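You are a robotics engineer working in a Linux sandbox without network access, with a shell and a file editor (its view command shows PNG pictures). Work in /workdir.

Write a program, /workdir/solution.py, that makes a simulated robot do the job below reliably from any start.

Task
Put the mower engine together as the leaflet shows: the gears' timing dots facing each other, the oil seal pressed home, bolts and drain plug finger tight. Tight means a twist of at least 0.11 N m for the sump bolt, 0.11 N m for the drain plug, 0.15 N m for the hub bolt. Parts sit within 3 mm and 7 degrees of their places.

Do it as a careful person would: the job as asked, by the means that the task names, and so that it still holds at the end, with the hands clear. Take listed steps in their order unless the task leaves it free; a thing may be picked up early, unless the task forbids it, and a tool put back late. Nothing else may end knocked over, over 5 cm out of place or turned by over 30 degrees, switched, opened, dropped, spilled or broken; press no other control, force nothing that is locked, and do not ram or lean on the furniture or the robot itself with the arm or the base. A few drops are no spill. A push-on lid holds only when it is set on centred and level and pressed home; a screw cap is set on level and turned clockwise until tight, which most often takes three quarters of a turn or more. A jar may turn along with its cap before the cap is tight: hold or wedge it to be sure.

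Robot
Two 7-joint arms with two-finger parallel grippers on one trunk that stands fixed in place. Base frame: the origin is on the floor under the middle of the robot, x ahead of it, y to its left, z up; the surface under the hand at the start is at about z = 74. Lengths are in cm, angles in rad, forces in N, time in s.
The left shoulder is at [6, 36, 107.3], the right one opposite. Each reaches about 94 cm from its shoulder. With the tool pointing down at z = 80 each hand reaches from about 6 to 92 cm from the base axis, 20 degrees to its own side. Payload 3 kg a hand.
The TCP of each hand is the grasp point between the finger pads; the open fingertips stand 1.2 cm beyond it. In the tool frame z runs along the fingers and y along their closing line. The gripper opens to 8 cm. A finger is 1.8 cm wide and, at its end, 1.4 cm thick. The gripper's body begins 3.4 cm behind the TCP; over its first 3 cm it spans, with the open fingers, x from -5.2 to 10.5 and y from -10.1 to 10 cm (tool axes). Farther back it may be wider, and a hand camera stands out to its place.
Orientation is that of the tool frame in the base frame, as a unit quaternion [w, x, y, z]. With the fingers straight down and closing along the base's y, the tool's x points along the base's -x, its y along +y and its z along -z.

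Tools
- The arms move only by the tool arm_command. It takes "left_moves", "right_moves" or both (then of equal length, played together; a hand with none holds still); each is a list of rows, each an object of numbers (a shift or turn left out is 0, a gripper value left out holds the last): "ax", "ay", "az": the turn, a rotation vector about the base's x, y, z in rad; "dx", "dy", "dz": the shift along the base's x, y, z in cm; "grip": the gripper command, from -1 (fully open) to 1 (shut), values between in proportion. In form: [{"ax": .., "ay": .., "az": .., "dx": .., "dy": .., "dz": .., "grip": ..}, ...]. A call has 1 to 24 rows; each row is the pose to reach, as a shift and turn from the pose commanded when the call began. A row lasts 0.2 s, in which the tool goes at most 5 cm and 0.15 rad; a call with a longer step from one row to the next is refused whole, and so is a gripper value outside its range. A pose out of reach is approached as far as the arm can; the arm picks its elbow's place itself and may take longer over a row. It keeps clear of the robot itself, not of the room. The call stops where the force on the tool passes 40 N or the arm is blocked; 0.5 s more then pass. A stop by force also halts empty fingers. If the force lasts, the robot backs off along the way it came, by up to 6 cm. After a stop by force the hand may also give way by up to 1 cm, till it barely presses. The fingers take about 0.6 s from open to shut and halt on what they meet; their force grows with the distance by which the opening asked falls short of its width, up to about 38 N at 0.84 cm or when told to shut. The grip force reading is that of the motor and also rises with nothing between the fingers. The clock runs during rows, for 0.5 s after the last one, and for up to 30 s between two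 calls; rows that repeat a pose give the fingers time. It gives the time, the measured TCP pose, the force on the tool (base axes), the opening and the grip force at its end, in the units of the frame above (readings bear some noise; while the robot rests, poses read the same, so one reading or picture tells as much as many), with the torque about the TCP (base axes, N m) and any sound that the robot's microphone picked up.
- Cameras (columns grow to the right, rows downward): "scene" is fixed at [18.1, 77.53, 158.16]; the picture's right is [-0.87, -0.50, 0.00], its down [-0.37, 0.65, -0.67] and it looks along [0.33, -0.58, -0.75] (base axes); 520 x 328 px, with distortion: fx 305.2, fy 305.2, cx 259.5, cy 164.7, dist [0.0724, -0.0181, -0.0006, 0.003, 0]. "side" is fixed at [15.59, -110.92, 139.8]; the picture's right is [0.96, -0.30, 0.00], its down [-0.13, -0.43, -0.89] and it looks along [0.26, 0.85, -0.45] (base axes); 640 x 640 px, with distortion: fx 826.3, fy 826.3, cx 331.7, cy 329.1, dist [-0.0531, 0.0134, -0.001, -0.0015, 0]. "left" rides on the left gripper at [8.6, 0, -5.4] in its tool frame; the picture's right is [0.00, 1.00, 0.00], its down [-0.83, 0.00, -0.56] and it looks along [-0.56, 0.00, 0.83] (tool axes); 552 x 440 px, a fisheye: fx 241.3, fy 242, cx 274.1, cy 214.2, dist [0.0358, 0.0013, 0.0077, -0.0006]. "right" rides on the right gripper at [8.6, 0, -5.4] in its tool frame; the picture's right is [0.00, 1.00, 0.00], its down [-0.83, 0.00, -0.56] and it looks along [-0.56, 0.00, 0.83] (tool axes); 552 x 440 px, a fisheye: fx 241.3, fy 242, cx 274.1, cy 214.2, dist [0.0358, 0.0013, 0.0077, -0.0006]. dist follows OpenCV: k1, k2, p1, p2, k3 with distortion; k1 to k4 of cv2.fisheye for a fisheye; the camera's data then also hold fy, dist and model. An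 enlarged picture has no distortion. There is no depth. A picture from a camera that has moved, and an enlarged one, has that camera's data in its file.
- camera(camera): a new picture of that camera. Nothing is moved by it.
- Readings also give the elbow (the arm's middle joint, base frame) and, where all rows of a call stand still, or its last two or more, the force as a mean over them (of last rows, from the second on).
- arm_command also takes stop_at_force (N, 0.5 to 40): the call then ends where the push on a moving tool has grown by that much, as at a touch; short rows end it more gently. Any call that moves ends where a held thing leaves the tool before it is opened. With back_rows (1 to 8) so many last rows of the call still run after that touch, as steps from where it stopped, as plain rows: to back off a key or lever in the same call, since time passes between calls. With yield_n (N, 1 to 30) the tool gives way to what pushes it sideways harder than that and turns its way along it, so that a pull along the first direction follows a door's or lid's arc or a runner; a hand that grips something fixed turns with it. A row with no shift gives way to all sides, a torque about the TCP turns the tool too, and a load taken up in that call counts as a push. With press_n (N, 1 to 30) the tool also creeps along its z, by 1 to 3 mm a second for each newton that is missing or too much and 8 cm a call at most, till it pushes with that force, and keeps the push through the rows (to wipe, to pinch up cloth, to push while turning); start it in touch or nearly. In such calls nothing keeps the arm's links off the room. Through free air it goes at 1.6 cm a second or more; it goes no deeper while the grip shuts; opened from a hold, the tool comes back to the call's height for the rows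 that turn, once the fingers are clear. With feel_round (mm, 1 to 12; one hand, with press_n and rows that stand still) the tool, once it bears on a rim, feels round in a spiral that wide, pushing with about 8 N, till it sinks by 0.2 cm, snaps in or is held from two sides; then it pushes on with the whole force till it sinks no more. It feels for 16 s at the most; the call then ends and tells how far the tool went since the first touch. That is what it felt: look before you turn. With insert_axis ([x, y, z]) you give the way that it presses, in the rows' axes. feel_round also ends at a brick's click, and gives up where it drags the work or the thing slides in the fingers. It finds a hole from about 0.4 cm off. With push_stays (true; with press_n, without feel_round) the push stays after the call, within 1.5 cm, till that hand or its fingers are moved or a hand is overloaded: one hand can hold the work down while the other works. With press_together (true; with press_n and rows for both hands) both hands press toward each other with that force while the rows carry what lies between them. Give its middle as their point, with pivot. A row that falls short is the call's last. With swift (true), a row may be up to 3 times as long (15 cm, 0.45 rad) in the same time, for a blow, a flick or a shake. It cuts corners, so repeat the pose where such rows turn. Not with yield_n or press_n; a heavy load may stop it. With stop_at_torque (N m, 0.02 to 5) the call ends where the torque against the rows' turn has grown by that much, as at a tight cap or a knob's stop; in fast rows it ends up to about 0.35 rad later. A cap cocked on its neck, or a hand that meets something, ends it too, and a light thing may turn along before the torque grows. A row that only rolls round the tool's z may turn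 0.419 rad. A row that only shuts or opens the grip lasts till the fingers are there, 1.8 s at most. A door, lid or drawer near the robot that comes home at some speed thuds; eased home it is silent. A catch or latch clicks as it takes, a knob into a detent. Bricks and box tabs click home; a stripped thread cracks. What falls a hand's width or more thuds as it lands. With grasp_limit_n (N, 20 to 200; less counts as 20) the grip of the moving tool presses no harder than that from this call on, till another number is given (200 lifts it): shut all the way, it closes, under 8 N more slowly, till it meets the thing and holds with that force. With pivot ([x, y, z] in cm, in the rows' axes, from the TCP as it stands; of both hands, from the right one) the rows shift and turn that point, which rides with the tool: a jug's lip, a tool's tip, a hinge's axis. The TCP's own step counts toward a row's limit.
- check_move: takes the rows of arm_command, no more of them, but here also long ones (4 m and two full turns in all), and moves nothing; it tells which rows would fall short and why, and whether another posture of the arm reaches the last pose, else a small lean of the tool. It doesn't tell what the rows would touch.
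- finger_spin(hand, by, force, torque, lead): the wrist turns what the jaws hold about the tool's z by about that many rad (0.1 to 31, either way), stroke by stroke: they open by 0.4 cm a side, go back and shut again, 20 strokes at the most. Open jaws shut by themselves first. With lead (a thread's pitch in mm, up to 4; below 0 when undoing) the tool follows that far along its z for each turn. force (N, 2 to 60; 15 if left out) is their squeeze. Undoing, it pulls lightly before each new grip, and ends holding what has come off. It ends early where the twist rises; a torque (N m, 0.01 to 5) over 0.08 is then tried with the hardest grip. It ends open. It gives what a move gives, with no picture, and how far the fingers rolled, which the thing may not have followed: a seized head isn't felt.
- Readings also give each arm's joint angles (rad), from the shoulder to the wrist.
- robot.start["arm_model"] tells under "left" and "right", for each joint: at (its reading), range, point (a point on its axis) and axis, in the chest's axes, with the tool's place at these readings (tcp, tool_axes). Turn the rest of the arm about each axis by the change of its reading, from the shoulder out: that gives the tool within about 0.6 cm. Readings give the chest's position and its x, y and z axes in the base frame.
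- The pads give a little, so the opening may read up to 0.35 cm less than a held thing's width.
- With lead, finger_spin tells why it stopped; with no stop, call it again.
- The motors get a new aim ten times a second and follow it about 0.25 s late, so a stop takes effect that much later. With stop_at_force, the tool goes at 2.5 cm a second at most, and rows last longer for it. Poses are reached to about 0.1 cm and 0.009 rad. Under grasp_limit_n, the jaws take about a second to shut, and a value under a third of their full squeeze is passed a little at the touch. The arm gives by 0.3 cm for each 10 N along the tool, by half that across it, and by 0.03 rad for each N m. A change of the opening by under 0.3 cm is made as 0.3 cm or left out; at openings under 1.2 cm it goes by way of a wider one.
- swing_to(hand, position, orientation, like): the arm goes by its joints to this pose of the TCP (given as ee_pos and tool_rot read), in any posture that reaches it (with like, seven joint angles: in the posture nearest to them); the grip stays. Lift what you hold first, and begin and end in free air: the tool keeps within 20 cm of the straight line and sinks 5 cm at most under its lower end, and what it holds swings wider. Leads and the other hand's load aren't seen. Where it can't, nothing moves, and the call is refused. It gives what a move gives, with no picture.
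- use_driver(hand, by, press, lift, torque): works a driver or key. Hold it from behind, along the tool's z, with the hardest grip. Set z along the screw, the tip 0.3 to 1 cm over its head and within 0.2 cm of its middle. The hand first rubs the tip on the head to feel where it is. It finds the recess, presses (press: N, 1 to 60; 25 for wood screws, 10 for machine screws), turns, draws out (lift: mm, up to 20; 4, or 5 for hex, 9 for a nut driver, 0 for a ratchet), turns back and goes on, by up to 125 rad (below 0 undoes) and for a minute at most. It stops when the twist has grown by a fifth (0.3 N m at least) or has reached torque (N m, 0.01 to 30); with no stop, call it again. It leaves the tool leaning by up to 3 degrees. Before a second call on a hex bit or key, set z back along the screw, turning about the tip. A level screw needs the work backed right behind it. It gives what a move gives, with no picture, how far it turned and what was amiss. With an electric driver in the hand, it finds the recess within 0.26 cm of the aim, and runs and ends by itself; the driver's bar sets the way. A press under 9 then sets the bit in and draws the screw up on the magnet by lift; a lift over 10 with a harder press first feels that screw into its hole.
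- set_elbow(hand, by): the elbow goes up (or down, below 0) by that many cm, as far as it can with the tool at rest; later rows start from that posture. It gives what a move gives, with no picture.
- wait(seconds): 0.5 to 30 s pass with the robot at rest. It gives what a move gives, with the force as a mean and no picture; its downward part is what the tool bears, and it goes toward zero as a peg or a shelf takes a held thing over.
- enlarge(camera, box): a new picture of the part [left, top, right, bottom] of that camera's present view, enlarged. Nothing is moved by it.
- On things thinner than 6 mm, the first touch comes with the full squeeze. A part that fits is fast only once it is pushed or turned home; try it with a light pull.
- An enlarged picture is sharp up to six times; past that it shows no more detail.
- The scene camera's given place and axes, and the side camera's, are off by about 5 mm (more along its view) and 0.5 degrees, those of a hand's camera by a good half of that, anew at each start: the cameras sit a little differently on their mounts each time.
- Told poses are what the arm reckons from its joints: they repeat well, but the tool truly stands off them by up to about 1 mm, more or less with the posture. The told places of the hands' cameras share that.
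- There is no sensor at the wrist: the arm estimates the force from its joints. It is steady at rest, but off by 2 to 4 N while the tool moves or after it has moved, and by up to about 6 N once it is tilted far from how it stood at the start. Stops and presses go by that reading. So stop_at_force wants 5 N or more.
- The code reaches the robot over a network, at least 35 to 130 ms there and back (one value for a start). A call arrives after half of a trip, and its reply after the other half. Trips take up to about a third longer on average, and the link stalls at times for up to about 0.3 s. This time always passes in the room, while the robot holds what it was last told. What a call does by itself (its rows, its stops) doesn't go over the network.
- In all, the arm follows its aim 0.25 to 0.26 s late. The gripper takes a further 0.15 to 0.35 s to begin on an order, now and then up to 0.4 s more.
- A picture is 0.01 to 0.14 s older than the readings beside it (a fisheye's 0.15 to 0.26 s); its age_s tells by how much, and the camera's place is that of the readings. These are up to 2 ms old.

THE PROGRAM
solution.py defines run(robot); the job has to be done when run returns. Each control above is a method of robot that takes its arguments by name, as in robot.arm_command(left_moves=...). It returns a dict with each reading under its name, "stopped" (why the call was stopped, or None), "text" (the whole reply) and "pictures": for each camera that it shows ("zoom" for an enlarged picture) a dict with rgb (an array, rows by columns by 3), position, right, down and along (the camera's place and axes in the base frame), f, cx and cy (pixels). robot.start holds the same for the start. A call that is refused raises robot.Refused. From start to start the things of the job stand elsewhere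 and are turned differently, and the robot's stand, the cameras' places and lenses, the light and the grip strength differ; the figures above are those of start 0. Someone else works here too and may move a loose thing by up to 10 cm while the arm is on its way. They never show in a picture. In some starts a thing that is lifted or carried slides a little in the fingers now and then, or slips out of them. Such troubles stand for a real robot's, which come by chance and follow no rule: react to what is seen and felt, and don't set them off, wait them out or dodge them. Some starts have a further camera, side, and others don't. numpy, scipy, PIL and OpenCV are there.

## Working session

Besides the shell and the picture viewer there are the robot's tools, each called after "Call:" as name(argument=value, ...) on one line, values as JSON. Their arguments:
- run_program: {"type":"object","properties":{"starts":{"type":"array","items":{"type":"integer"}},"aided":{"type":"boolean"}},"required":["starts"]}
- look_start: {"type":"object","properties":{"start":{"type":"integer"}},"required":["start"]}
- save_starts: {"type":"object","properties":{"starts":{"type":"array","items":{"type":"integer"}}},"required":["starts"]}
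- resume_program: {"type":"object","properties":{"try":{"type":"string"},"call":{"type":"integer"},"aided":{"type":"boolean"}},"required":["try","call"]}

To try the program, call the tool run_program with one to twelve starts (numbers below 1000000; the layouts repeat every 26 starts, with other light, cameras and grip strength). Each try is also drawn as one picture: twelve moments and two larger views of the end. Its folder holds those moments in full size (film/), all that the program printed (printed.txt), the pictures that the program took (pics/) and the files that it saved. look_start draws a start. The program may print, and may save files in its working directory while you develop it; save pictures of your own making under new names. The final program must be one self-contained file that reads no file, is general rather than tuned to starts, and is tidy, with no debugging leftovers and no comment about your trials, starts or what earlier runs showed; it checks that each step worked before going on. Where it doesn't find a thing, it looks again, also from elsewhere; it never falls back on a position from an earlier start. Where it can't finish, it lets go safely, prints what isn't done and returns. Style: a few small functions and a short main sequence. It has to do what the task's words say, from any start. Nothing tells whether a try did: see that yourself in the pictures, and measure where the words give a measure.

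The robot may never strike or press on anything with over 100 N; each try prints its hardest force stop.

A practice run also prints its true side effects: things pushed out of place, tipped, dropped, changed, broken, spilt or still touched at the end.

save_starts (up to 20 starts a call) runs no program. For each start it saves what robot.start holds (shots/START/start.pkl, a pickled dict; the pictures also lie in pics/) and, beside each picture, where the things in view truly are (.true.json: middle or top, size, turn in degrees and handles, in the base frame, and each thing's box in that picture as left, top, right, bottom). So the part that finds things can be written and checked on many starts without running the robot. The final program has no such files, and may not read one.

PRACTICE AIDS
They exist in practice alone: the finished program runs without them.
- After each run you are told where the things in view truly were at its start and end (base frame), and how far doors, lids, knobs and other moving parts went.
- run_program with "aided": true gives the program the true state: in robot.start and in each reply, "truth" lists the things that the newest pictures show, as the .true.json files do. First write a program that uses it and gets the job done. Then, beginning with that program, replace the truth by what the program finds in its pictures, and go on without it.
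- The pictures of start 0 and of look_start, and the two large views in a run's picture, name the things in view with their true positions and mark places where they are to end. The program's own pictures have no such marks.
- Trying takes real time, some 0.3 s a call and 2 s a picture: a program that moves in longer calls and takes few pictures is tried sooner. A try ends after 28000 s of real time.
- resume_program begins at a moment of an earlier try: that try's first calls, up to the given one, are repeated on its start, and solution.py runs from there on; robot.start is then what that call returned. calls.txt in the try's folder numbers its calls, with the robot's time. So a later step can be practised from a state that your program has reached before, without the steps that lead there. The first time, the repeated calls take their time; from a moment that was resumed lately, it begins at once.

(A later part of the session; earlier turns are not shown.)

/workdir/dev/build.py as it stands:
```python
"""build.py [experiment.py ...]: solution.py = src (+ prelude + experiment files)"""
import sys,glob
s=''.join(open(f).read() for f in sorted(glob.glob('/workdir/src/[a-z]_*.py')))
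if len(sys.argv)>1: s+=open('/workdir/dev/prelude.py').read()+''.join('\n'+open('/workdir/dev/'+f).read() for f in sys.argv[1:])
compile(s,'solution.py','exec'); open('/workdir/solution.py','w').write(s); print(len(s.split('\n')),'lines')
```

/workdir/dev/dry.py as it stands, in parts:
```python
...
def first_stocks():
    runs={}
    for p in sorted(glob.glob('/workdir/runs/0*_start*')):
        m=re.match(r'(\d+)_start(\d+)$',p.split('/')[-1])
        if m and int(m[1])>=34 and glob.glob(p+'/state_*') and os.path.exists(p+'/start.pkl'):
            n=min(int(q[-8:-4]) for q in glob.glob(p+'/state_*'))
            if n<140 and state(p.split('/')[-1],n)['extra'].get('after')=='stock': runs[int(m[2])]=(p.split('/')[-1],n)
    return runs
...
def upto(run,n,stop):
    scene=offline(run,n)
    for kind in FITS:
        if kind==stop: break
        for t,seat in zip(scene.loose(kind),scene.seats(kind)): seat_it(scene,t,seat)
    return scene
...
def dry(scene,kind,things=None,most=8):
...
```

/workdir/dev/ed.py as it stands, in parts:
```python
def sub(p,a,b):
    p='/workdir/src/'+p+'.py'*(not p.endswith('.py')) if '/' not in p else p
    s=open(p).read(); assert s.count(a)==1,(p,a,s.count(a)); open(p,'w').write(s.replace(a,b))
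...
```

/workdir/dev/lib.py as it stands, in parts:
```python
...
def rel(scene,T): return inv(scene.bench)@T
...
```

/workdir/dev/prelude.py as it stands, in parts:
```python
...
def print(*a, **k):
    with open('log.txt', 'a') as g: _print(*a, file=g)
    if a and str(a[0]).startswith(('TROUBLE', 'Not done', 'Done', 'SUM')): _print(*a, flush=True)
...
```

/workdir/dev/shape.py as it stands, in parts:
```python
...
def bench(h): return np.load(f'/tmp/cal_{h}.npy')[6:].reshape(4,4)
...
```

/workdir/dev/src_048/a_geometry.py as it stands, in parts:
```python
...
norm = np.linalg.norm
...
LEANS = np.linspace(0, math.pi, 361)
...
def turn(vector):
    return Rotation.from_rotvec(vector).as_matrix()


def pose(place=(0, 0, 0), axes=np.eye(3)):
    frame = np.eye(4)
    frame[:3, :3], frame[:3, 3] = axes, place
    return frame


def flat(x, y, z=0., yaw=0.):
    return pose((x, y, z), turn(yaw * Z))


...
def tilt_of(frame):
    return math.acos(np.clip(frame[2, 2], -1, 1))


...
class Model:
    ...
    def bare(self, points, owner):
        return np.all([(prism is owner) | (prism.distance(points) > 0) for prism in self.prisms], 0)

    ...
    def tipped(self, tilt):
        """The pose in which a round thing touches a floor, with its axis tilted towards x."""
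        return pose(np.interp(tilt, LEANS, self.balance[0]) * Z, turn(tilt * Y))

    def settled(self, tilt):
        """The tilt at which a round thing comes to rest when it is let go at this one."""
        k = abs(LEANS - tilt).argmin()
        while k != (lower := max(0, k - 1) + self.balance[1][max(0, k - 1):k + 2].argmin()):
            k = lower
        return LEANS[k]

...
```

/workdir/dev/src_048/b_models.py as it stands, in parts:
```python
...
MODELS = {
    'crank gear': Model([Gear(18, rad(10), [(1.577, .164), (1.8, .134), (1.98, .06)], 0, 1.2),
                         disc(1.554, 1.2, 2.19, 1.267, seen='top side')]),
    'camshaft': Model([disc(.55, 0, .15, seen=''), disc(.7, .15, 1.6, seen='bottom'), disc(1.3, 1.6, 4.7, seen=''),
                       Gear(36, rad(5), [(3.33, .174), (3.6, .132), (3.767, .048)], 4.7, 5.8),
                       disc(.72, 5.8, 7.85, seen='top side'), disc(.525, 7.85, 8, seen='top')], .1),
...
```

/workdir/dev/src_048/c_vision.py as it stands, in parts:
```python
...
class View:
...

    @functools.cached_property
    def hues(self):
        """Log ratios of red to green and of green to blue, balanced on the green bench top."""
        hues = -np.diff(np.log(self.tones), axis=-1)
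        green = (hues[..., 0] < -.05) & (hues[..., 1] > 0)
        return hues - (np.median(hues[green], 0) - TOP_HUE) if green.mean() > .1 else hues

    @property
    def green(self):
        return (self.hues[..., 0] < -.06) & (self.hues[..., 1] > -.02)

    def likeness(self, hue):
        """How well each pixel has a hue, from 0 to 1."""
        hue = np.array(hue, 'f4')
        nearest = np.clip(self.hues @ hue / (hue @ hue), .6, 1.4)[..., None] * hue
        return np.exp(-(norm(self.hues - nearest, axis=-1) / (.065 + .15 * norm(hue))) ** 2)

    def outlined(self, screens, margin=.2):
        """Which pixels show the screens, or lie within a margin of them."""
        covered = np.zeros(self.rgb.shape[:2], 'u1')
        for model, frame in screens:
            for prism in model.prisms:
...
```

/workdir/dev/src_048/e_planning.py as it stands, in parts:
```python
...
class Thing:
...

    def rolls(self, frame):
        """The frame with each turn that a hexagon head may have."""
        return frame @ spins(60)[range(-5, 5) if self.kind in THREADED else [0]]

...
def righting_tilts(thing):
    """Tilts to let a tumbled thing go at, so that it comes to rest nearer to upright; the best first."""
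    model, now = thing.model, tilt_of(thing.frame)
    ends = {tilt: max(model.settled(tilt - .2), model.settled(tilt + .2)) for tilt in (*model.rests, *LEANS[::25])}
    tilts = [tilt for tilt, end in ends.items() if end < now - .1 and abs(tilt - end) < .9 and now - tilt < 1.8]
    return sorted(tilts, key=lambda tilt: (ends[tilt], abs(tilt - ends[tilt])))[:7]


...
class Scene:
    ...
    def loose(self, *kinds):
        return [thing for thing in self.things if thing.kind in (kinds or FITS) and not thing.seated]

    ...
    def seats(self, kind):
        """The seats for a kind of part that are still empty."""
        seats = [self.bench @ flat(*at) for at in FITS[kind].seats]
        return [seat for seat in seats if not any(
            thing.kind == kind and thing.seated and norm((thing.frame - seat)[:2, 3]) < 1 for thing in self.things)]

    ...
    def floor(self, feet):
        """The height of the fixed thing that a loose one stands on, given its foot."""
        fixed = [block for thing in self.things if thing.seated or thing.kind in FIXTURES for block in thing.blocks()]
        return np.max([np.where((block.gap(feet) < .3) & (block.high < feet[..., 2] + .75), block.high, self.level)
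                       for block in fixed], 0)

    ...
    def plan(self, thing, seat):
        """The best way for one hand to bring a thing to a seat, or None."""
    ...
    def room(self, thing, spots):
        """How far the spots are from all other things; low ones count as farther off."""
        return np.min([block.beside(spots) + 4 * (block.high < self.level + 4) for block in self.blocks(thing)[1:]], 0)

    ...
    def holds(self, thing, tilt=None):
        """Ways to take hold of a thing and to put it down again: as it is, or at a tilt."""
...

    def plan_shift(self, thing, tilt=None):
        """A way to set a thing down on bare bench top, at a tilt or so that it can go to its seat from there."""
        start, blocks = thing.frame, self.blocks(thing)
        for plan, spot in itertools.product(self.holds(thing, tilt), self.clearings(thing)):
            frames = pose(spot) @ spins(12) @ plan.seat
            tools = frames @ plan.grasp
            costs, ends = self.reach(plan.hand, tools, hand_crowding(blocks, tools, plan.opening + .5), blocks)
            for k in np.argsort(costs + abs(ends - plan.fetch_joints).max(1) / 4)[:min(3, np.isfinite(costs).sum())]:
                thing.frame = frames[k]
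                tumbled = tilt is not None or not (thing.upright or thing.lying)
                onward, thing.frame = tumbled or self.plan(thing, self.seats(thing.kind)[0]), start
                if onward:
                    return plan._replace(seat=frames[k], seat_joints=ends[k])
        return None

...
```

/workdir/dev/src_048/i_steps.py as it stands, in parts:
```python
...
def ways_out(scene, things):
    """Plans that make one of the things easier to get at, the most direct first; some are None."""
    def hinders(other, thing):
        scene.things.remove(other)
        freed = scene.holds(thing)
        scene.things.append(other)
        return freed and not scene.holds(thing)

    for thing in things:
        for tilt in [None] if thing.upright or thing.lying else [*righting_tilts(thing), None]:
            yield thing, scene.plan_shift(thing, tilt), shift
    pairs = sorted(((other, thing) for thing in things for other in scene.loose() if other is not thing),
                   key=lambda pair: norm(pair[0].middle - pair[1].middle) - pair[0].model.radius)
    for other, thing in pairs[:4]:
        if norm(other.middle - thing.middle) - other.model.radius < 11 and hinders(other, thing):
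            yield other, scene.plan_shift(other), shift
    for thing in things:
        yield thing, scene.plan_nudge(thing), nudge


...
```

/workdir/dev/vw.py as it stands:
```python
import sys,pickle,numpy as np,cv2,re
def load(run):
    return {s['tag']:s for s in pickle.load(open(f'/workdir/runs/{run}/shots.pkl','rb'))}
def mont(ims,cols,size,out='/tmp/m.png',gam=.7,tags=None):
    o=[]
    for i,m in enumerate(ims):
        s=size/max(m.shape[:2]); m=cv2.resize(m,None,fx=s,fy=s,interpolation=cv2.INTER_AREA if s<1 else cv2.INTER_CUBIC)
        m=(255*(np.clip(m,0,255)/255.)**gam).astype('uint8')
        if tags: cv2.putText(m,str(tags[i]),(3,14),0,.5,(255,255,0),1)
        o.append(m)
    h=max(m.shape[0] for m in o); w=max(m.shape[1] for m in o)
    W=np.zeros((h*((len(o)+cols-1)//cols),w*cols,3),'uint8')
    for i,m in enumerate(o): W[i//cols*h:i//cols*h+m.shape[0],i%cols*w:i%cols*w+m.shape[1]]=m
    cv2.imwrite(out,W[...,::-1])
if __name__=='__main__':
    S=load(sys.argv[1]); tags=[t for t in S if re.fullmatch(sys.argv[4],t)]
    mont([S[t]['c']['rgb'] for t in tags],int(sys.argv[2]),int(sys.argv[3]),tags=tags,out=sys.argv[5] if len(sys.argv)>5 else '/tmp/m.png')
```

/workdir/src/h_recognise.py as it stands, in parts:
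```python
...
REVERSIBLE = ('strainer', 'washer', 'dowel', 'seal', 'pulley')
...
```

```bash
cd /workdir && cat src/h_recognise.py; grep -n "LEANS =" src/*.py
```

```text
# ---------------------------------------------------------------------------------- recognition

GREY = (.01, .03)
HUES = {'strainer': (.165, .35), 'washer': (.16, .33), 'sump bolt': (.11, .44), 'spool': (.28, .42),
        'seal': (.265, .12), 'hub': (.61, 0), 'governor gear': (-.245, -.24), 'camshaft': (.064, .167),
        'gasket': (.4, .05)}
HOLDERS = {'washer': [(-13.5, -21.3, 1.4)], 'gasket': [(9.7, -29, 1.2)], 'drain plug': [(-5.97, -37.3, 3.53)],
           'camshaft': [(9, 31.2, .4)]}
ROLLERS = (*THREADED, 'dowel', 'strainer', 'spool')
REVERSIBLE = ('strainer', 'washer', 'dowel', 'seal', 'pulley')
CASE_PIECES = Model([prism for prism in CASE.prisms if prism is not PLATE]), Model([PLATE])
LEAFLET = Model([box(k, 26.4 - k, -21, 21, 0, min(26.6, 2 * k + 2), seen='') for k in range(13)])


def chart(scene, step):
    """A grid of spots over the bench top."""
    xs, ys = np.arange(-24, 52, step), np.arange(-54, 74, step)
    return carry(scene.bench, grid(xs, ys, [0])).reshape(len(xs), len(ys), 3)


def gather(views, images, points):
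    """The pictures' values at the points, one layer for each view; nan where a view doesn't tell."""
    values = np.full((len(views), *points.shape[:-1]), np.nan, 'f4')
    for layer, view, image in zip(values, views, images):
        pixels = view.pixels(points)
        inside = view.covers(pixels)
        u, v = (pixels[inside] + .5).astype(int).T
        layer[inside] = image[v, u]
    return values


def average(values, axis=0, least=1):
    return np.nansum(values, axis) / np.maximum(np.isfinite(values).sum(axis), least)


def widened(mask, cells):
    size = 2 * math.ceil(cells) + 1
    return cv2.dilate(mask.astype('u1'), cv2.getStructuringElement(cv2.MORPH_ELLIPSE, (size, size))) > 0


def flesh(model, frame):
    """Some points of a resting model that show its own colour from above."""
    if tilt_of(frame) > .6 and model.radius < 1.2:
        return carry(frame, grid((-.15, .15), (-.15, .15), np.linspace(.3, model.height - .3, 8)))
    points = np.concatenate([rim - out * min(prism.wall or prism.radius, .7) / 2 + prism.high * Z
                             for prism in model.prisms for rim, out in [next(Prism.outlines(prism, .5))]])
    points = points[~model.hides(points + .2 * Z, 500 * Z)] - .05 * Z
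    return carry(frame, points[::1 + len(points) // 50])


def resting_poses(kind):
    """The ways that a part may rest, with its middle above the origin."""
    model = MODELS[kind]
    ways = [(np.eye(4), 60 if model.radius > 5 else 1)] * (kind not in THREADED)
    ways += [(model.tipped(model.rests[1]), 30)] if kind in ROLLERS else []
    for frame, count in ways:
        yield spins(count) @ shifted(frame, -carry(frame, model.height / 2 * Z) * [1, 1, 0])


def halo(thing, views, tints):
    """How much the surroundings of a thing have its colour."""
    screens = [(thing.model, thing.frame)]
    return average(np.concatenate([tint[view.outlined(screens, .8) & ~view.outlined(screens, .35)]
                                   for view, tint in zip(views, tints)]))


def tint_of(kind, view, screens, margin=0):
    """How well the pixels have a part's colour; nan on and round the hand and the known things of like colour."""
    tint = view.likeness(HUES.get(kind, GREY))
    tint = np.maximum(tint, view.likeness(GREY)) if kind == 'camshaft' else tint
    covered, unknown = view.outlined(view.screens, .3), np.zeros(tint.shape, bool)
    pieces = [(piece, frame) for model, frame in screens for piece in (CASE_PIECES if model is CASE else [model])]
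    for model, frame in sorted(pieces, key=lambda piece: -piece[1][2, 3] - piece[0].height):
        shown = view.outlined([(model, frame)], .1) & ~covered
        if model is LEAFLET or tint[shown].sum() > .25 * shown.sum():
            unknown |= view.outlined([(model, frame)], margin) if margin else shown
        covered |= shown
    return np.where(unknown | view.outlined(view.screens, .3), np.nan, tint)


def colour_misfit(view, tint, point, reach, chance):
    """A function that tells how far sets of points are from just covering the tinted pixels near a point."""
    scale, tinted = view.scale(point), cv2.blur(np.nan_to_num(tint).astype('f4'), (3, 3)) > .45
    away = cv2.distanceTransform((~tinted).astype('u1'), cv2.DIST_L2, 3) / scale
    away = np.log1p(np.minimum(away, np.where(np.isnan(tint), .25, 6)) / .1)
    blob = np.argwhere(tinted)[:, ::-1]
    blob = blob[norm(blob - view.pixels(point), axis=1) < reach * scale]
    blob = chance.choice(blob, 40).astype('f4') if len(blob) else np.zeros((1, 2), 'f4')

    def misfit(points):
        pixels = view.pixels(points).astype('f4')
        left_out = np.sqrt(abs(((pixels ** 2).sum(-1)[..., None] - 2 * pixels @ blob.T).min(1) + (blob ** 2).sum(1)))
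        return (np.nan_to_num(gather([view], [away], points)[0], nan=1.25).mean(1)
                + np.log1p(np.maximum(np.minimum(left_out / scale / reach, 1) - .04, 0) / .04).mean(1))

    return misfit


def fill_colour(thing, views, tints, chance, count=240):
    """Clearly different frames in which a thing covers just the tinted pixels, and the measure of misfit."""
    model, big = thing.model, thing.model.radius > 5
    centre, skin = model.height / 2 * Z, model.skin(model.radius / 12)
    skin = chance.choice(skin[model.distance(skin) > -.02], 100)
    reach = norm(skin - centre, axis=1).max() + 1.5
    misfits = [colour_misfit(view, tint, thing.middle, reach, chance) for view, tint in zip(views, tints)]

    def misfit(frames):
        return np.mean([each(spread(frames, skin)) for each in misfits], 0)

    frames, costs = np.tile(pose(thing.middle), (count, 1, 1)), np.full(count, np.inf)
    frames[:, :3, :3] = turn(chance.normal(0, .25 if big else 9, (count, 3)) * (1, 1, 0)) @ spins(count)[:, :3, :3]
    for step in np.geomspace(.5, .02, 80):
        tried, (shifts, turns) = frames.copy(), chance.normal(0, step, (2, count, 3)) * (chance.random((2, count, 1)) < .6)
        tried[:, :3, 3] += (1.5 + model.radius / 2) * shifts
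        tried[:, :3, :3] = turn(turns) @ tried[:, :3, :3]
        new = misfit(tried @ pose(-centre)) + 9 * big * (tried[:, 2, 2] < .5)
        frames[new < costs], costs = tried[new < costs], np.minimum(new, costs)
    chosen = []
    for frame in frames[costs.argsort()[:150]] @ pose(-centre):
        if len(chosen) < 4 and all(abs(frame[:3, 2] @ other[:3, 2]) < .93 or big and frame[:3, 0] @ other[:3, 0] < .95
                                   for other in chosen):
            chosen.append(frame)
    return chosen, misfit


def guesses(scene, thing, views, frames):
    """The frames, also end for end, and the best fit of each way of resting near the first one and near the thing."""
    model, centre, rested = thing.model, thing.model.height / 2 * Z, []
    if model.radius > 5:
        return frames
    for tilt, (near, span) in itertools.product(model.rests, ((Thing(thing.kind, frames[0]), 8), (thing, 18))):
        rest = shifted(model.tipped(tilt), -carry(model.tipped(tilt), centre) * (1, 1, 0))
        turns = flat(*near.middle[:2], scene.floor(near.foot)) @ spins(36 if 0 < tilt < math.pi else 1) @ rest
        shifts = .15 * grid(*[range(-span, span + 1)] * 2, [0])
        rested.append(likeliest(model, views, turns, shifts, .15, scene.screens(thing), .02))
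    return [*rested, *frames, *(frame @ pose(2 * centre, turn(math.pi * X)) for frame in frames)]


def clearance(scene, thing):
    """How far points on a thing are from all other things; below 0 where they would lie inside."""
    points = carry(thing.frame, thing.model.skin(.5))
    return np.min([model.distance(carry(inv(frame), points)) for model, frame in scene.screens(thing)], 0)


def buried(scene, thing):
    """Whether a thing would lie within another one, or just where one of its kind is known to be."""
    twins = [other for other in scene.things if other.kind == thing.kind and other is not thing]
    return (np.mean(clearance(scene, thing) < -.25) > .1
            or any(norm((other.middle - thing.middle) * (1, 1, .3)) < .7 for other in twins))


def plausibility(scene, thing):
    """A bonus for a pose of rest on a floor, and a cost for one that sinks in or that nothing props up."""
    height = thing.foot[2] - scene.floor(thing.foot)
    if abs(height) < .1 and abs(np.array(thing.model.rests) - tilt_of(thing.frame)).min() < .01:
        return .06
    return -.15 * (clearance(scene, thing).min() > .4) - (height < -.5 and thing.model.radius < 5)


def identify(scene, thing, views):
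    """Fit a thing to close pictures in whatever pose suits them best; returns how convincing that is."""
    model, screens, centre = thing.model, scene.screens(thing), thing.model.height / 2 * Z
    tints, fits = [tint_of(thing.kind, view, screens) for view in views], []
    frames, misfit = fill_colour(thing, views, tints, scene.chance)
    sharp = [view.reddened() for view in views] if thing.kind == 'gasket' else views
    teeth = max(getattr(prism, 'count', 6 * (len(prism.circles) == 6)) for prism in model.prisms)
    for frame in [thing.frame, *guesses(scene, thing, sharp, frames)]:
        for span, reach in ((.6, .3), (.1, .15)):
            phases = frame @ spins(4 * teeth)[:4] if teeth else [frame]
            frame = likeliest(model, sharp, phases, grid(*[np.linspace(-span, span, 5)] * 3), max(.1, span / 2), screens)
            thing.frame = frame = refine(model, sharp, frame, (.2, .2, .2, .1, .1, .1), reach, screens, centre=centre)[0]
        thing.frame, share = fit_tumbled(thing, sharp, frame, scene.floor(thing.foot), .12, screens)
        fits.append((share - .2 * misfit(thing.frame[None])[0] + plausibility(scene, thing), share, thing.frame))
    _, share, thing.frame = max(fits, key=lambda fit: fit[0])
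    if thing.kind in REVERSIBLE and thing.frame[2, 2] < 0:
        thing.frame = thing.frame @ pose(2 * centre, turn(math.pi * X))
    thing.frame = laid(thing.frame) if thing.round or thing.lying else thing.frame
    tints = [view.likeness(HUES.get(thing.kind, GREY)) for view in views]
    tint = average(gather(views, tints, flesh(model, thing.frame)), None)
    spill = halo(thing, views, [tint_of(thing.kind, view, screens, .3) for view in views])
    return share * (.1 + tint) ** .25 * (1 - spill) ** 2


def examine(scene, thing):
    """Look closely from two sides how a thing rests; returns whether it is there at all."""
    points = thing.middle + (max(thing.model.radius, thing.model.height / 2) + 3) * np.r_[np.eye(3), -np.eye(3)]
    views = [peek(scene, thing).look(points)]
    views.append(peek(scene, thing, views[0].eye).look(points))
    there = identify(scene, thing, views) > .47 and not buried(scene, thing)
    if there and thing.kind in DOTS:
        read_dot(scene, thing, views)
    return there


class Survey:
    """Pictures of the bench, and what in them is not yet explained."""

    def __init__(self, scene, views):
        self.scene, self.views = scene, views
        self.hidden = [view.outlined(view.screens, .5) for view in views]
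        self.spots = chart(scene, .5)
        self.bare = (gather(views, self.masked([view.green for view in views]), self.spots) > 0).any(0)
        self.top = Prism(self.spots[~widened(~self.bare, 2)] * (1, 1, 0), 0, 0)
        self.explain([(CASE_PIECES[0] if model is CASE else model, frame) for model, frame in scene.screens()])

    def masked(self, images):
        return [np.where(hidden, np.nan, image) for hidden, image in zip(self.hidden, images)]

    def explain(self, screens, margin=.2):
        self.hidden = [hidden | view.outlined(screens, margin) for view, hidden in zip(self.views, self.hidden)]

    def add(self, thing):
        self.scene.things.append(thing)
        self.explain([(thing.model, thing.frame)], .2 if thing.kind in MODELS else 1)

    def near(self, point):
        return [view for view in self.views if view.covers(view.pixels(point), 10)]

    def find_leaflet(self):
        """The leaflet stands where a straight edge of its width bounds the bare top."""
        bare = cv2.GaussianBlur(self.bare.astype('f4'), (0, 0), 1)
        outside = np.r_[grid((-1.5, -.5), np.linspace(-21, 21, 15)), grid((.5, 2, 4), (-23, -21.7, 21.7, 23))]
        inside = np.r_[grid((.5, 1.5), np.linspace(-19, 19, 15)), grid((.5, 2, 4), (-20.3, -19, 19, 20.3))]
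        places, options = grid(np.arange(12, 44, .5), np.arange(-24, 24, .5)), []
        for yaw in np.radians(np.arange(-30, 31, 1.5)):
            cells = ((places[:, None] + np.r_[outside, inside] @ turn(yaw * Z)[:2, :2].T + (24.25, 54.25)) * 2).astype(int)
            values = bare[tuple(np.moveaxis(np.clip(cells, 0, np.array(bare.shape) - 1), -1, 0))]
            scores = values[:, :len(outside)].mean(1) - values[:, len(outside):].mean(1)
            options.append((scores.max(), flat(*places[scores.argmax()], 0, yaw)))
        score, frame = max(options, key=lambda option: option[0])
        if score > .35:
            self.add(Thing('leaflet', self.scene.bench @ frame, LEAFLET))

    def sightings(self, kind, images):
        """Poses in which the pictures' colours and edges suggest a part."""
        model = MODELS[kind]
        step = np.clip(model.radius / 8, .3, .7)
        spots = chart(self.scene, step)
        spots[..., 2] = self.scene.floor(spots)
        for frames in resting_poses(kind):
            probe = min(flesh(model, frames[0]), key=lambda point: norm(point[:2]))
            tinted = average(gather(self.views, images, spots + probe[2] * Z)) > .4
            shifts = spots[widened(tinted, norm(probe[:2]) / step)]
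            shifts = shifts[self.top.beside(shifts) < 1]
            scores = np.array([average(gather(self.views, images, flesh(model, frame) + shifts[:, None]), (0, 2), 16)
                               for frame in frames])
            some = scores.max(0, initial=0) > .3
            shifts, scores = shifts[some], scores[:, some]
            edges = np.full((len(self.views), *scores.shape), np.nan)
            for layer, view in zip(edges, self.views):
                seen = view.covers(view.pixels(shifts + probe), 10)
                if seen.any():
                    centre = shifts[seen].mean(0)
                    layer[:, seen] = search(model, [view], pose(centre) @ frames, shifts[seen] - centre, step)
            scores += average(edges)
            for _ in range(3 if model.radius > 3 else 10 + 2 * len(FITS[kind].seats)):
                if scores.max(initial=0) > .6:
                    k, j = np.unravel_index(scores.argmax(), scores.shape)
                    yield shifted(frames[k], shifts[j])
                    scores[:, norm(shifts - shifts[j], axis=1) < max(1.2, model.height / 3)] = 0

    def confirm(self, thing, tint):
        """Take a close look at a doubtful sighting."""
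        scene = self.scene
        views = [peek(scene, thing).look(thing.corners(2.5))]
        locate(scene, thing, views, 1., .2 if thing.upright else math.pi)
        share, tints = locate(scene, thing, views, .3), [views[0].likeness(HUES.get(thing.kind, GREY))]
        tint = max(tint, average(gather(views, tints, flesh(thing.model, thing.frame)), None))
        spill = halo(thing, views, [tint_of(thing.kind, views[0], scene.screens(), .3)])
        return share * tint ** .25 * (1 - spill) > .52 and not buried(scene, thing)

    def leads(self, kind):
        """Points where a lost part may be: patches of its colour, of about its size and near its trail."""
        scene, model, spots = self.scene, MODELS[kind], self.spots
        tints, size = [tint_of(kind, view, scene.screens(), .5) for view in self.views], max(model.radius, model.height / 2)
        heights = scene.floor(spots + 15 * Z) - scene.level + np.linspace(.2, min(1.5 * size, 5), 5)[:, None, None]
        points = spots + heights[..., None] * Z
        tinted = (average(gather(self.views, tints, points), least=2) > .45) & (self.top.beside(spots) < 0)
        patches = cv2.connectedComponents(widened(tinted.any(0), size / 2).astype('u1'))[1]
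        area, found = 5 * min(size, 4) * model.radius, [(1, np.r_[scene.trail[:2], scene.floor(scene.trail) + size / 2])]
        for patch in range(1, patches.max() + 1):
            cells = tinted & (patches == patch)
            found.append((abs(math.log(cells.any(0).sum() / area)) / 2, points[cells].mean(0)))
        return [point for _, point in sorted(found, key=lambda lead: lead[0] + norm((lead[1] - scene.trail)[:2]) / 20 + scene.whim() / 3)]

    def hunt(self, kind):
        """Follow the leads to a lost part, till it is found."""
        for point in self.leads(kind)[:5]:
            thing = Thing(kind, pose(point - MODELS[kind].height / 2 * Z))
            if len(self.scene.loose(kind)) < len(self.scene.seats(kind)) and examine(self.scene, thing):
                self.add(thing)

    def find(self, kind, former):
        """Add the missing parts of a kind to the scene; they may be in a holder or where they were before."""
        scene, options = self.scene, []
        tints = [view.likeness(HUES.get(kind, GREY)) for view in self.views]
        fresh = self.masked(tints)
        off_case = self.masked([tint_of(kind, view, [(CASE, scene.bench)], .3) for view in self.views])
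        known = former + [scene.bench @ flat(*at) for at in HOLDERS.get(kind, [])]
        known += scene.seats(kind) if kind == scene.task else []
        for k, frame in enumerate([*known, *self.sightings(kind, fresh)]):
            thing, new = Thing(kind, frame), k >= len(known)
            if views := self.near(thing.middle):
                share = locate(scene, thing, views, .6, .55 if kind == 'drain plug' else .2, False)
                tint = average(gather(self.views, fresh if new else tints, flesh(thing.model, thing.frame)), None, 16)
                score = share * tint ** .5 * (1 - (new and halo(thing, self.views, off_case)))
                stereo = sum((shows(scene, thing, view) or 0) > .7 for view in views) > 1
                sure = score * (1 - halo(thing, self.views, tints)) > .6 and stereo if new else score > .5
                options.append((score, thing, new, sure, tint))
        doubted = []
        for score, thing, new, sure, tint in sorted(options, key=lambda option: -option[0]):
            others = [other.middle for other in scene.loose(kind) + doubted if other.upright == thing.upright]
            wanted = len(scene.loose(kind)) < len(scene.seats(kind)) and len(doubted) < 5 and score > .2
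            if wanted and not (new and buried(scene, thing)) and all(norm(thing.middle - at) > 1.1 for at in others):
                if examine(scene, thing) if new and kind == scene.task else sure or self.confirm(thing, tint):
                    self.add(thing)
                else:
                    doubted.append(thing)

    def find_rest(self):
        """Whatever else stands on the bench becomes an obstacle, as high as the pictures allow."""
        scene, odd = self.scene, self.masked([~view.green for view in self.views])
        solid = np.array([average(gather(self.views, odd, self.spots + z * Z)) > .9 for z in np.arange(.3, 6, .5)])
        heights = .5 + .5 * np.cumprod(solid, 0).sum(0)
        taken = solid[0] & ~self.bare & (self.top.beside(self.spots) < 0) & (scene.floor(self.spots) == scene.level)
        taken = widened(~widened(~taken, 1), 1)
        tiles = cv2.connectedComponents(taken.astype('u1'))[1] + 1000 * (self.spots[..., :2] // 5 @ (1, 100))
        for tile in np.unique(tiles[taken]):
            cells = taken & (tiles == tile)
            outline = np.pad(hull(self.spots[cells] * (1, 1, 0), 4), ((0, 0), (0, 1)), constant_values=.4)
            scene.things.append(Thing('obstacle', pose(scene.level * Z), Model([Prism(outline, 0, heights[cells].max(), seen='')])))
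        scene.bare = self.spots[::4, ::4][(self.bare & (self.top.beside(self.spots) < -6))[::4, ::4]]


def take_stock(scene, views=()):
    """Look over the whole bench, and note anew where all loose things are."""
    views, former = [*views, *overview(scene)], scene.loose()
    scene.things = [thing for thing in scene.things if thing.seated or thing.kind in FIXTURES]
    survey = Survey(scene, views)
    survey.find_leaflet()
    for kind in sorted(FITS, key=lambda kind: (kind == scene.task, kind in ('hub bolt', 'dowel'), -MODELS[kind].radius)):
        if scene.seats(kind):
            survey.find(kind, [thing.frame for thing in former if thing.kind == kind])
    if scene.task and len(scene.loose(scene.task)) < len(scene.seats(scene.task)):
        survey.hunt(scene.task)
    for gear in scene.loose(*DOTS):
        read_dot(scene, gear, survey.near(gear.middle))
    survey.find_rest()
    scene.just_seen = True


def check_bench(scene, view):
    """Raise Trouble if the picture shows bare bench top where a loose part should be."""
    for thing in scene.loose():
        points = flesh(thing.model, thing.frame)
        if view.sees(points, scene.screens(thing)).mean() > .8 and average(gather([view], [view.green], points), None) > .85:
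            raise Trouble(f'the {thing.kind} has been moved')
src/a_geometry.py:20:LEANS = np.linspace(0, math.pi, 361)
```

```bash
cd /workdir && cat dev/chain.py; cat dev/dry.py; cat dev/ed.py; cat dev/e
```

```text
"""offline: plan the whole rest of the job from a checkpoint"""
from lib import *
def chain(sc):
    for kind in FITS:
        shifts=0
        while sc.seats(kind):
            t0=time.time()
            options=[(plan,thing) for thing in sc.loose(kind) for seat in sc.seats(kind) if (plan:=sc.plan(thing,seat))]
            if not options:
                seat=sc.seats(kind)[0]; shifts+=1
                for thing in sc.loose(kind):
                    p=sc.plan_shift(thing,seat)
                    print('   ',kind,rel(sc,thing.frame)[:3,3].round(1),'no plan; shift',p and (round(p.cost,1),p.hand.name,rel(sc,p.seat)[:3,3].round(1)),round(time.time()-t0))
                    if p: thing.frame=p.seat; break
                else: print('   FAIL',kind); break
                if shifts>4: break
                continue
            p,thing=min(options,key=lambda o:o[0].cost); seat=min(sc.seats(kind),key=lambda s:norm((s-p.seat)[:3,3]))
            print(f'{kind[:6]} {p.cost:.1f}{p.hand.name[0]} t{180-np.degrees(tilt_of(p.seat@p.grasp)):.0f} d{p.seat[2,3]-seat[2,3]:.1f}',end=' | ')
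            thing.frame,thing.seated=seat,True
        if kind in THREADED:
            for t in [t for t in sc.things if t.kind==kind and t.seated]:
                t.frame=raised(t.frame,0)
                try: print('turn',np.degrees(sc.plan_turning(t.place+FITS[kind].tips*Z,FITS[kind].width+1.1)[3]).round(),end=' | ')
                except Trouble as e: print('FAIL',e)
    print()
if __name__=='__main__':
    for a in sys.argv[1:]:
        run,n=a.split(':'); print('==',a); chain(offline(run,int(n)))
"""offline dry run of the planning: actions teleport"""
from lib import *
def first_stocks():
    runs={}
    for p in sorted(glob.glob('/workdir/runs/0*_start*')):
        m=re.match(r'(\d+)_start(\d+)$',p.split('/')[-1])
        if m and int(m[1])>=34 and glob.glob(p+'/state_*') and os.path.exists(p+'/start.pkl'):
            n=min(int(q[-8:-4]) for q in glob.glob(p+'/state_*'))
            if n<140 and state(p.split('/')[-1],n)['extra'].get('after')=='stock': runs[int(m[2])]=(p.split('/')[-1],n)
    return runs
def seat_it(scene,t,seat):
    t.frame,t.seated=seat,True
    if t.kind in THREADED: t.frame=raised(t.frame,THREADS[t.kind].home+scene.level-t.place[2])
def upto(run,n,stop):
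    scene=offline(run,n)
    for kind in FITS:
        if kind==stop: break
        for t,seat in zip(scene.loose(kind),scene.seats(kind)): seat_it(scene,t,seat)
    return scene
def settle(scene,t,frame):
    t.frame=frame; m=t.middle; tilt=t.model.settled(tilt_of(frame)) if t.model.radius<5 else 0
    if abs(tilt-tilt_of(frame))>.05:
        t.frame=flat(0,0,scene.floor(t.foot),heading(frame[:3,2]))@t.model.tipped(tilt); t.frame=shifted(t.frame,(m-t.middle)*(1,1,0))
def dry(scene,kind,things=None,most=8):
    out=[]
    for _ in range(most):
        ts,seats=things or scene.loose(kind),scene.seats(kind)
        if not ts: return out+['MISSING'],False
        options=[(plan,t) for t in ts for seat in seats if (plan:=scene.plan(t,seat))]
        if options:
            plan,t=min(options,key=lambda o:o[0].cost)
            if plan.cost>6: out.append(f'cost {plan.cost:.1f}')
            seat_it(scene,t,min(seats,key=lambda seat:norm((seat-plan.seat)[:3,3]))); return out,True
        for t,plan,action in ways_out(scene,ts):
            if plan: break
        else: return out+[f'NONE {rel(scene,ts[0].frame)[:3,3].round(1)}'],False
        if action is nudge:
            w=unit((plan.seat-t.frame)[:3,3]*(1,1,0)); out.append(f'nudge {plan.cost:.1f} {w[:2].round(1)} o{plan.opening}'); f=shifted(t.frame,3.2*w); t.frame=f; settle(scene,t,raised(f,scene.floor(t.foot)-t.foot[2]))
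        else:
            out.append(f'{"shift" if t.kind==kind else "shift "+t.kind} {plan.cost:.1f} {np.degrees(tilt_of(t.frame)):.0f}>{np.degrees(tilt_of(plan.seat)):.0f}'); settle(scene,t,plan.seat)
    return out+['ENDLESS'],False
if __name__=='__main__':
    runs=first_stocks()
    for s in [int(a) for a in sys.argv[1].split(',')]:
        if s not in runs: continue
        scene=offline(*runs[s]); res=[]; t0=time.time()
        for kind in FITS:
            while scene.seats(kind):
                out,ok=dry(scene,kind)
                if out: res.append(f'{kind}: '+', '.join(out))
                if not ok:
                    t=(scene.loose(kind) or [None])[0]
                    if t is None: t=Thing(kind,scene.seats(kind)[0]); scene.things.append(t)
                    seat_it(scene,t,scene.seats(kind)[0])
        print(s,res,f'{time.time()-t0:.0f}s',flush=True)
def sub(p,a,b):
    p='/workdir/src/'+p+'.py'*(not p.endswith('.py')) if '/' not in p else p
    s=open(p).read(); assert s.count(a)==1,(p,a,s.count(a)); open(p,'w').write(s.replace(a,b))
def between(p,a,b,new):
    p='/workdir/src/'+p+'.py'*(not p.endswith('.py')) if '/' not in p else p
    s=open(p).read(); i=s.index(a); j=s.index(b,i) if b else len(s); open(p,'w').write(s[:i]+new+s[j:])
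#!/bin/sh
# apply an edit script from stdin
PYTHONPATH=/workdir/dev python3 - 
```

```bash
cd /workdir && dev/e <<'EOF'
from ed import *
sub('e_planning','''    ends = {tilt: max(model.settled(tilt - .2), model.settled(tilt + .2)) for tilt in (*model.rests, *LEANS[::25])}
''','''    ends = {tilt: max(model.settled(tilt - .2), model.settled(tilt + min(.2, .6 * tilt)))
            for tilt in (*model.rests, .15, *LEANS[25::25])}
''')
sub('e_planning','''    @property
    def round(self):''','''    @property
    def resting(self):
        """Whether it is tilted as it would be on a bare floor."""
        return abs(np.array(self.model.rests) - tilt_of(self.frame)).min() < .01

    @property
    def round(self):''')
sub('e_planning','''    def rolls(self, frame):''','''    def reversed(self, frame):
        """The frame with the thing turned end for end."""
        return frame @ pose(self.model.height * Z, turn(math.pi * X))

    def rolls(self, frame):''')
sub('e_planning','''                tumbled = tilt is not None or not (thing.upright or thing.lying)
                onward, thing.frame = tumbled or self.plan(thing, self.seats(thing.kind)[0]), start
                if onward:
''','''                onward, thing.frame = tilt is not None or self.within_reach(thing), start
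                if onward:
''')
sub('e_planning','''    def plan_shift(self, thing, tilt=None):
        """A way to set a thing down on bare bench top, at a tilt or so that it can go to its seat from there."""
''','''    def within_reach(self, thing):
        """Whether a hand could take a thing to its seat or right it, as far as it is known how it will rest."""
        if thing.upright or thing.lying:
            return self.plan(thing, self.seats(thing.kind)[0])
        return not thing.resting or any(self.holds(thing, tilt) for tilt in righting_tilts(thing)[:3])

    def plan_shift(self, thing, tilt=None):
        """A way to set a thing down on bare bench top, at a tilt or so that it can go on from there."""
''')
sub('h_recognise','''    return [*rested, *frames, *(frame @ pose(2 * centre, turn(math.pi * X)) for frame in frames)]''','''    return [*rested, *frames, *map(thing.reversed, frames)]''')
sub('h_recognise','''        thing.frame = thing.frame @ pose(2 * centre, turn(math.pi * X))''','''        thing.frame = thing.reversed(thing.frame)''')
sub('h_recognise','''    if abs(height) < .1 and abs(np.array(thing.model.rests) - tilt_of(thing.frame)).min() < .01:''','''    if abs(height) < .1 and thing.resting:''')
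sub('i_steps','''        for tilt in [None] if thing.upright or thing.lying else [*righting_tilts(thing), None]:
            yield thing, scene.plan_shift(thing, tilt), shift
''','''        senses = [thing.reversed(thing.frame)] * bool(thing.kind in REVERSIBLE and abs(thing.frame[2, 2]) < .3) + [thing.frame]
        for tilt, thing.frame in itertools.product([] if thing.upright or thing.lying else righting_tilts(thing), senses):
            yield thing, scene.plan_shift(thing, tilt), shift
        yield thing, scene.plan_shift(thing), shift
''')
EOF
cat dev/lib.py | head -40
cat > dev/t_right.py <<'EOF'
from dry import *
runs=first_stocks(); rng=np.random.default_rng(int(sys.argv[1]))
kinds=sys.argv[2].split(',')
for kind in kinds:
    kind=kind.replace('_',' ')
    print(kind,np.degrees(MODELS[kind].rests).round())
    for trial in range(int(sys.argv[3])):
        s=rng.choice(list(runs)); scene=upto(*runs[s],kind)
        if not scene.loose(kind): continue
        t=scene.loose(kind)[0]
        rests=[r for r in t.model.rests if r>.1 and not (kind in REVERSIBLE and r>2)]
        if not rests: break
        tilt=rng.choice(rests)
        spots=scene.bare[(norm((scene.bare-scene.bench[:3,3])[:,:2],axis=1)<35)]
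        spots=spots[scene.room(t,spots)>t.model.radius+2]
        sp=rng.choice(spots); t.frame=flat(*sp,rng.uniform(-3.1,3.1))@t.model.tipped(tilt)
        t0=time.time(); at=rel(scene,t.frame)[:2,3].round(0)
        print('  ',s,at,sp[:2].round(),np.degrees(tilt).round(),dry(scene,kind,[t]),f'{time.time()-t0:.0f}s')
EOF
python3 dev/build.py full.py; dev/r dev/t_right.py 0 dowel 14
```

```text
"""dev: load all src modules into one namespace + drawing helpers"""
import sys,glob,pickle,re,time
sys.path.insert(0,'/workdir/dev')
for f in sorted(glob.glob('/workdir/src/[a-y]_*.py')):
    exec(compile(open(f).read(),f,'exec'),globals())
from vw import load,mont
np.set_printoptions(precision=3,suppress=True,linewidth=170)
def qpose(s): q=s['q']; return pose(s['p'],Rotation.from_quat([q[1],q[2],q[3],q[0]]).as_matrix())
def overlay(view,items,screens=(),crop=None,size=None):
    im=view.rgb.copy()
    allp=[]
    k=1 if crop is None else 2
    im=cv2.resize(im,None,fx=k,fy=k,interpolation=cv2.INTER_CUBIC)
    for model,T in items:
        P,n=view.model_edges(model,T,screens)
        if not len(P): continue
        px=view.pixels(P); off,ok=view.match(px,n,max(2,.05*view.scale(T[:3,3]))); allp.append(px)
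        for u,o,f in zip(px,off,ok):
            u=(u+.5)*k-.5
            cv2.circle(im,(int(u[0]*16),int(u[1]*16)),12,(0,255,0) if f and abs(o)<max(1,.025*view.scale(T[:3,3])) else (255,0,255),-1,cv2.LINE_AA,4)
    if crop is not None and allp:
        p=np.concatenate(allp)*k; c=(p.min(0)+p.max(0))/2; h=(p.max(0)-p.min(0)).max()/2*crop+10
        im=cv2.getRectSubPix(im,(int(2*h),int(2*h)),tuple(map(float,c)))
    return im
def show(T): return f'{T[:3,3]} yaw {np.degrees(heading(T[:3,0])):.2f} axis {T[:3,2]}'
import json
def truths(n):
    T={}
    for f in glob.glob(f'/workdir/shots/{n}/pics/*.true.json'):
        d=json.load(open(f))
        for t in (d if isinstance(d,list) else d['things']): T[(t['name'],tuple(t['centre']))]=t
    return list(T.values())
def true_bench(n):
    g=[t for t in truths(n) if 'gasket' in t['name']][0]['centre']; return flat(g[0]-8.1,g[1]+26.6,74)
def start(n): return pickle.load(open(f'/workdir/shots/{n}/start.pkl','rb'))
import os
def run_views(run, mounts=None):
    """call number -> View of each look of a run"""
    d=rundir(run); logs=[]
    with open(d+'/views.pkl','rb') as f:
2494 lines
dowel [  0.  90. 180.]
   21 [16. -8.] [74. 10.] 90.0 (['shift 3.2 90>90', 'shift 3.6 90>9'], True) 9s
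   8 [-12.   4.] [46.  2.] 90.0 (['shift 7.0 90>0'], True) 3s
   5 [20. -2.] [68. 16.] 90.0 (['shift 4.2 90>90', 'shift 5.0 90>9'], True) 13s
   28 [ 16. -18.] [ 74. -10.] 90.0 (['shift 6.2 90>0'], True) 3s
   14 [14.  8.] [67. -9.] 90.0 (['shift 2.6 90>90', 'shift 4.2 90>9'], True) 14s
   7 [ 20. -14.] [ 88. -21.] 90.0 (['shift 5.9 90>9'], True) 6s
   31 [ 22. -26.] [70. -8.] 90.0 (['shift 7.3 90>0'], True) 4s
   19 [ 18. -10.] [81. 13.] 90.0 (['shift 2.4 90>90', 'shift 2.0 90>90', 'shift 5.7 90>9'], True) 17s
   0 [ 22. -16.] [ 75. -13.] 90.0 (['shift 5.5 90>9'], True) 5s
   9 [  2. -10.] [60. -2.] 90.0 (['shift 5.8 90>90', 'shift 5.4 90>9'], True) 10s
   31 [-12.  -6.] [36. 12.] 90.0 (['shift 7.6 90>0'], True) 4s
   2 [16. 26.] [74. 34.] 90.0 (['shift 6.0 90>0'], True) 3s
   6 [ 14. -22.] [ 82. -29.] 90.0 (['shift 8.2 90>90', 'shift 6.5 90>0'], True) 12s
   10 [26. 22.] [84.  0.] 90.0 (['shift 7.4 90>9'], True) 5s
```

```bash
cd /workdir && (T=560 dev/r dev/t_right.py 1 crank_gear,strainer,governor_gear,spool,seal,washer 6 > /tmp/r1.txt 2>&1 &) ; T=560 dev/r dev/t_right.py 2 camshaft,pulley,hub,drain_plug,hub_bolt,sump_bolt 6 > /tmp/r2.txt 2>&1; sleep 5; cat /tmp/r1.txt /tmp/r2.txt
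```

```text
crank gear [  0.  90. 114. 180.]
   11 [ 16. -14.] [ 69. -11.] 114.0 (['shift 3.7 113>25'], True) 3s
   25 [22.  8.] [85. -4.] 180.0 (['shift 2.5 180>113', 'shift 3.0 113>75', 'shift 2.4 90>38'], True) 12s
   22 [ 2. 20.] [50. 28.] 114.0 (['shift 5.2 113>75', 'cost 7.1'], True) 5s
   21 [ 12. -12.] [70.  6.] 114.0 (['shift 2.7 113>113', 'shift 2.8 113>25'], True) 11s
   22 [ 20. -18.] [ 68. -10.] 180.0 (['shift 2.1 180>113', 'shift 2.1 113>25'], True) 3s
   30 [18. -4.] [ 61. -11.] 114.0 (['shift 2.3 113>113', 'shift 2.4 113>25'], True) 14s
strainer [  0.  90. 180.]
   12 [10. 14.] [73. 17.] 90.0 (['shift 2.9 90>0'], True) 1s
   31 [  8. -14.] [56.  4.] 90.0 (['shift 3.8 90>12'], True) 6s
   28 [ 2. 22.] [60. 30.] 90.0 (['shift 2.3 90>90', 'shift 2.9 90>0'], True) 8s
   9 [ 0. 34.] [58. 42.] 90.0 (['shift 3.1 90>0'], True) 2s
   0 [24. 12.] [77. 15.] 90.0 (['shift 3.5 90>0'], True) 2s
   0 [ 18. -30.] [ 71. -27.] 90.0 (['shift 5.0 90>0', 'cost 6.6'], True) 2s
governor gear [  0.  90. 138. 180.]
   24 [18. 16.] [61. 19.] 90.0 (['shift 4.3 90>9'], True) 3s
   5 [12. 22.] [60. 40.] 138.0 (['shift 5.3 138>90', 'shift 3.2 90>9'], True) 5s
   32 [ 6. 30.] [74. 23.] 138.0 (['shift 2.6 138>90', 'shift 2.9 90>9'], True) 4s
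   19 [ 22. -24.] [85. -1.] 180.0 (['shift 4.3 180>90', 'shift 2.3 90>90', 'shift 3.0 90>9'], True) 47s
   17 [20. 20.] [83. 13.] 138.0 (['shift 3.8 138>50'], True) 3s
   10 [ 16. -22.] [ 74. -44.] 138.0 (['shift 6.0 138>50'], True) 4s
spool [  0. 108. 180.]
   13 [  2. -20.] [ 45. -17.] 180.0 (['shift 5.7 180>108', 'shift 3.5 108>25'], True) 4s
   38 [16. 28.] [79. 31.] 180.0 (['shift 3.1 180>108', 'shift 6.4 108>25'], True) 4s
   28 [ -2. -16.] [56. -8.] 108.0 (['shift sump bolt 5.4 84>84', 'shift 5.5 108>108', 'shift 3.6 108>25'], True) 21s
   9 [18. 22.] [76. 30.] 180.0 (['shift 3.3 180>108', 'shift 3.8 108>38'], True) 4s
camshaft [  0.  56. 146. 180.]
   21 [ 0. 22.] [58. 40.] 56.0 (['shift 2.7 56>0'], True) 2s
   8 [-4. 22.] [54. 20.] 146.0 (['shift 2.2 146>56'], True) 1s
   20 [22. 20.] [80. 18.] 180.0 (['shift 1.5 180>88'], True) 2s
   1 [ 4. 18.] [57.  1.] 146.0 (['shift 1.9 146>56'], True) 1s
   8 [ 10. -12.] [ 68. -14.] 146.0 (['shift 1.5 146>56', 'shift 1.9 56>0'], True) 3s
   5 [18. 12.] [66. 30.] 180.0 (['shift 1.5 180>88', 'cost 6.3'], True) 2s
pulley [  0.  90. 180.]
   3 [16. 18.] [74. 36.] 90.0 ([], True) 0s
   22 [ 16. -24.] [ 64. -16.] 90.0 ([], True) 0s
   4 [-4. 26.] [39. 19.] 90.0 ([], True) 0s
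   38 [12. 12.] [75. 15.] 90.0 (['shift 2.2 90>90'], True) 18s
   22 [ 18. -20.] [ 66. -12.] 90.0 (['shift 4.9 90>0'], True) 4s
   23 [ 22. -10.] [70. -2.] 90.0 (['shift 3.5 90>0'], True) 2s
hub [  0.  68. 180.]
   38 [ 18. -30.] [ 81. -27.] 180.0 (['shift 2.5 180>88'], True) 1s
   0 [-4. 32.] [49. 35.] 180.0 (['shift 2.6 180>88'], True) 1s
   28 [12. 24.] [70. 32.] 180.0 (['shift 2.1 180>88'], True) 1s
   21 [  8. -10.] [66.  8.] 68.0 (['shift 3.9 68>68'], True) 9s
   19 [ 10. -16.] [73.  7.] 180.0 (['shift 2.9 180>88', 'shift 1.7 68>68', 'shift 1.9 68>25'], True) 60s
   22 [ 20. -14.] [68. -6.] 68.0 (['shift 2.9 68>68'], True) 8s
drain plug [  0.  66.  90. 102. 180.]
   9 [ 8. 14.] [66. 22.] 180.0 (['shift 3.6 180>102'], True) 1s
   11 [ 4. 18.] [57. 21.] 102.0 ([], True) 0s
   4 [ 0. 18.] [43. 11.] 66.0 (['shift 3.1 66>66'], True) 2s
   0 [16.  2.] [69.  5.] 102.0 (['shift 3.2 102>102'], True) 2s
   7 [  4. -28.] [ 72. -35.] 180.0 (['shift 4.6 180>102'], True) 1s
   21 [24.  6.] [82. 24.] 102.0 (['shift 4.7 102>102'], True) 4s
hub bolt [  0.  74. 180.]
   0 [18.  8.] [71. 11.] 180.0 (['shift 4.4 180>88'], True) 1s
   31 [ -2. -12.] [46.  6.] 180.0 (['shift 3.9 180>100'], True) 2s
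   19 [-4. 22.] [59. 45.] 180.0 (['shift 3.6 180>88'], True) 1s
   0 [ 20. -10.] [73. -7.] 180.0 (['shift 5.2 180>88'], True) 2s
   7 [10. 18.] [78. 11.] 74.0 (['shift 1.7 74>74'], True) 3s
   11 [10. 14.] [63. 17.] 180.0 (['shift 3.8 180>88'], True) 2s
sump bolt [  0.  84. 180.]
   20 [-12.  18.] [46. 16.] 180.0 (['shift 4.9 180>84'], True) 7s
   38 [10. 26.] [73. 29.] 84.0 ([], True) 2s
   30 [-12.  28.] [31. 21.] 84.0 ([], True) 4s
   16 [-12.   8.] [46. 26.] 84.0 (['nudge 4.1 [-0.9  0.5] o7.5', 'shift 3.3 84>84'], True) 23s
   11 [ 0. 22.] [53. 25.] 180.0 (['shift 4.8 180>84'], True) 6s
   19 [ 2. 26.] [65. 49.] 84.0 ([], True) 3s
```

```bash
cd /workdir && grep -n "setbacks" src/*.py | cut -c1-170; for s in 20 22 25; do echo == $s; grep -n "Trouble" runs/048_start$s/log.txt | head; done; cat dev/lg
```

```text
src/e_planning.py:303:        self.just_seen, self.setbacks, self.chance = False, 0, np.random.default_rng(0)
src/e_planning.py:324:        """Random costs that grow with the setbacks, so that a failed way isn't just tried again."""
src/e_planning.py:325:        return self.setbacks * self.chance.random(size)
src/e_planning.py:436:            if any(plan.cost < 3.5 + patience / 4 + self.setbacks for plan in plans):
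src/g_survey.py:116:    """Pictures of the whole work area; after setbacks from other places, and close round the engine too."""
src/g_survey.py:120:    if scene.setbacks:
src/g_survey.py:122:        ways[4:4] = [(eye, ring(middle - 4 * Z, 12), (0, 15), 27) for eye in ring(middle, 10)[scene.setbacks % 3::3]]
src/i_steps.py:311:    for scene.setbacks in range(ATTEMPTS):
src/i_steps.py:313:            if scene.setbacks:
src/i_steps.py:315:            if scene.setbacks and scene.bare is not None:
== 20
153:Trouble: the hand met something on its way down.
332:Trouble: the governor gear is not where it was.
== 22
246:Trouble: the strainer is not in sight.
== 25
441:Trouble: the fingers missed the gasket.
#!/bin/bash
# lg RUN FROM TO [regex] [width]: compact log between call numbers
awk -v a=$2 -v b=$3 '/^ +[0-9]+ t/{n=$1} /^>>/{n=$3} n>=a && n<=b' /workdir/runs/$1/log.txt | sed -E 's/ M\[[^]]*\]//; s/ q \[[^]]*\]//; s/; the commanded pose.*//; s/\(the readings are from.*//; s/, -?0\.0, -?0\.0, -?0\.0\]/]/; s/the force on the tool changed by as much as was asked/TOUCH/; s/stop_at_force/saf/; s/np.float64//g; s/ turned \[0. 0. 0.\]//; s/ axis \[0. 0. 1.\]//; s/ +/ /g; s/, /,/g' | grep -E "${4:-.}" | cut -c1-${5:-180}
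```

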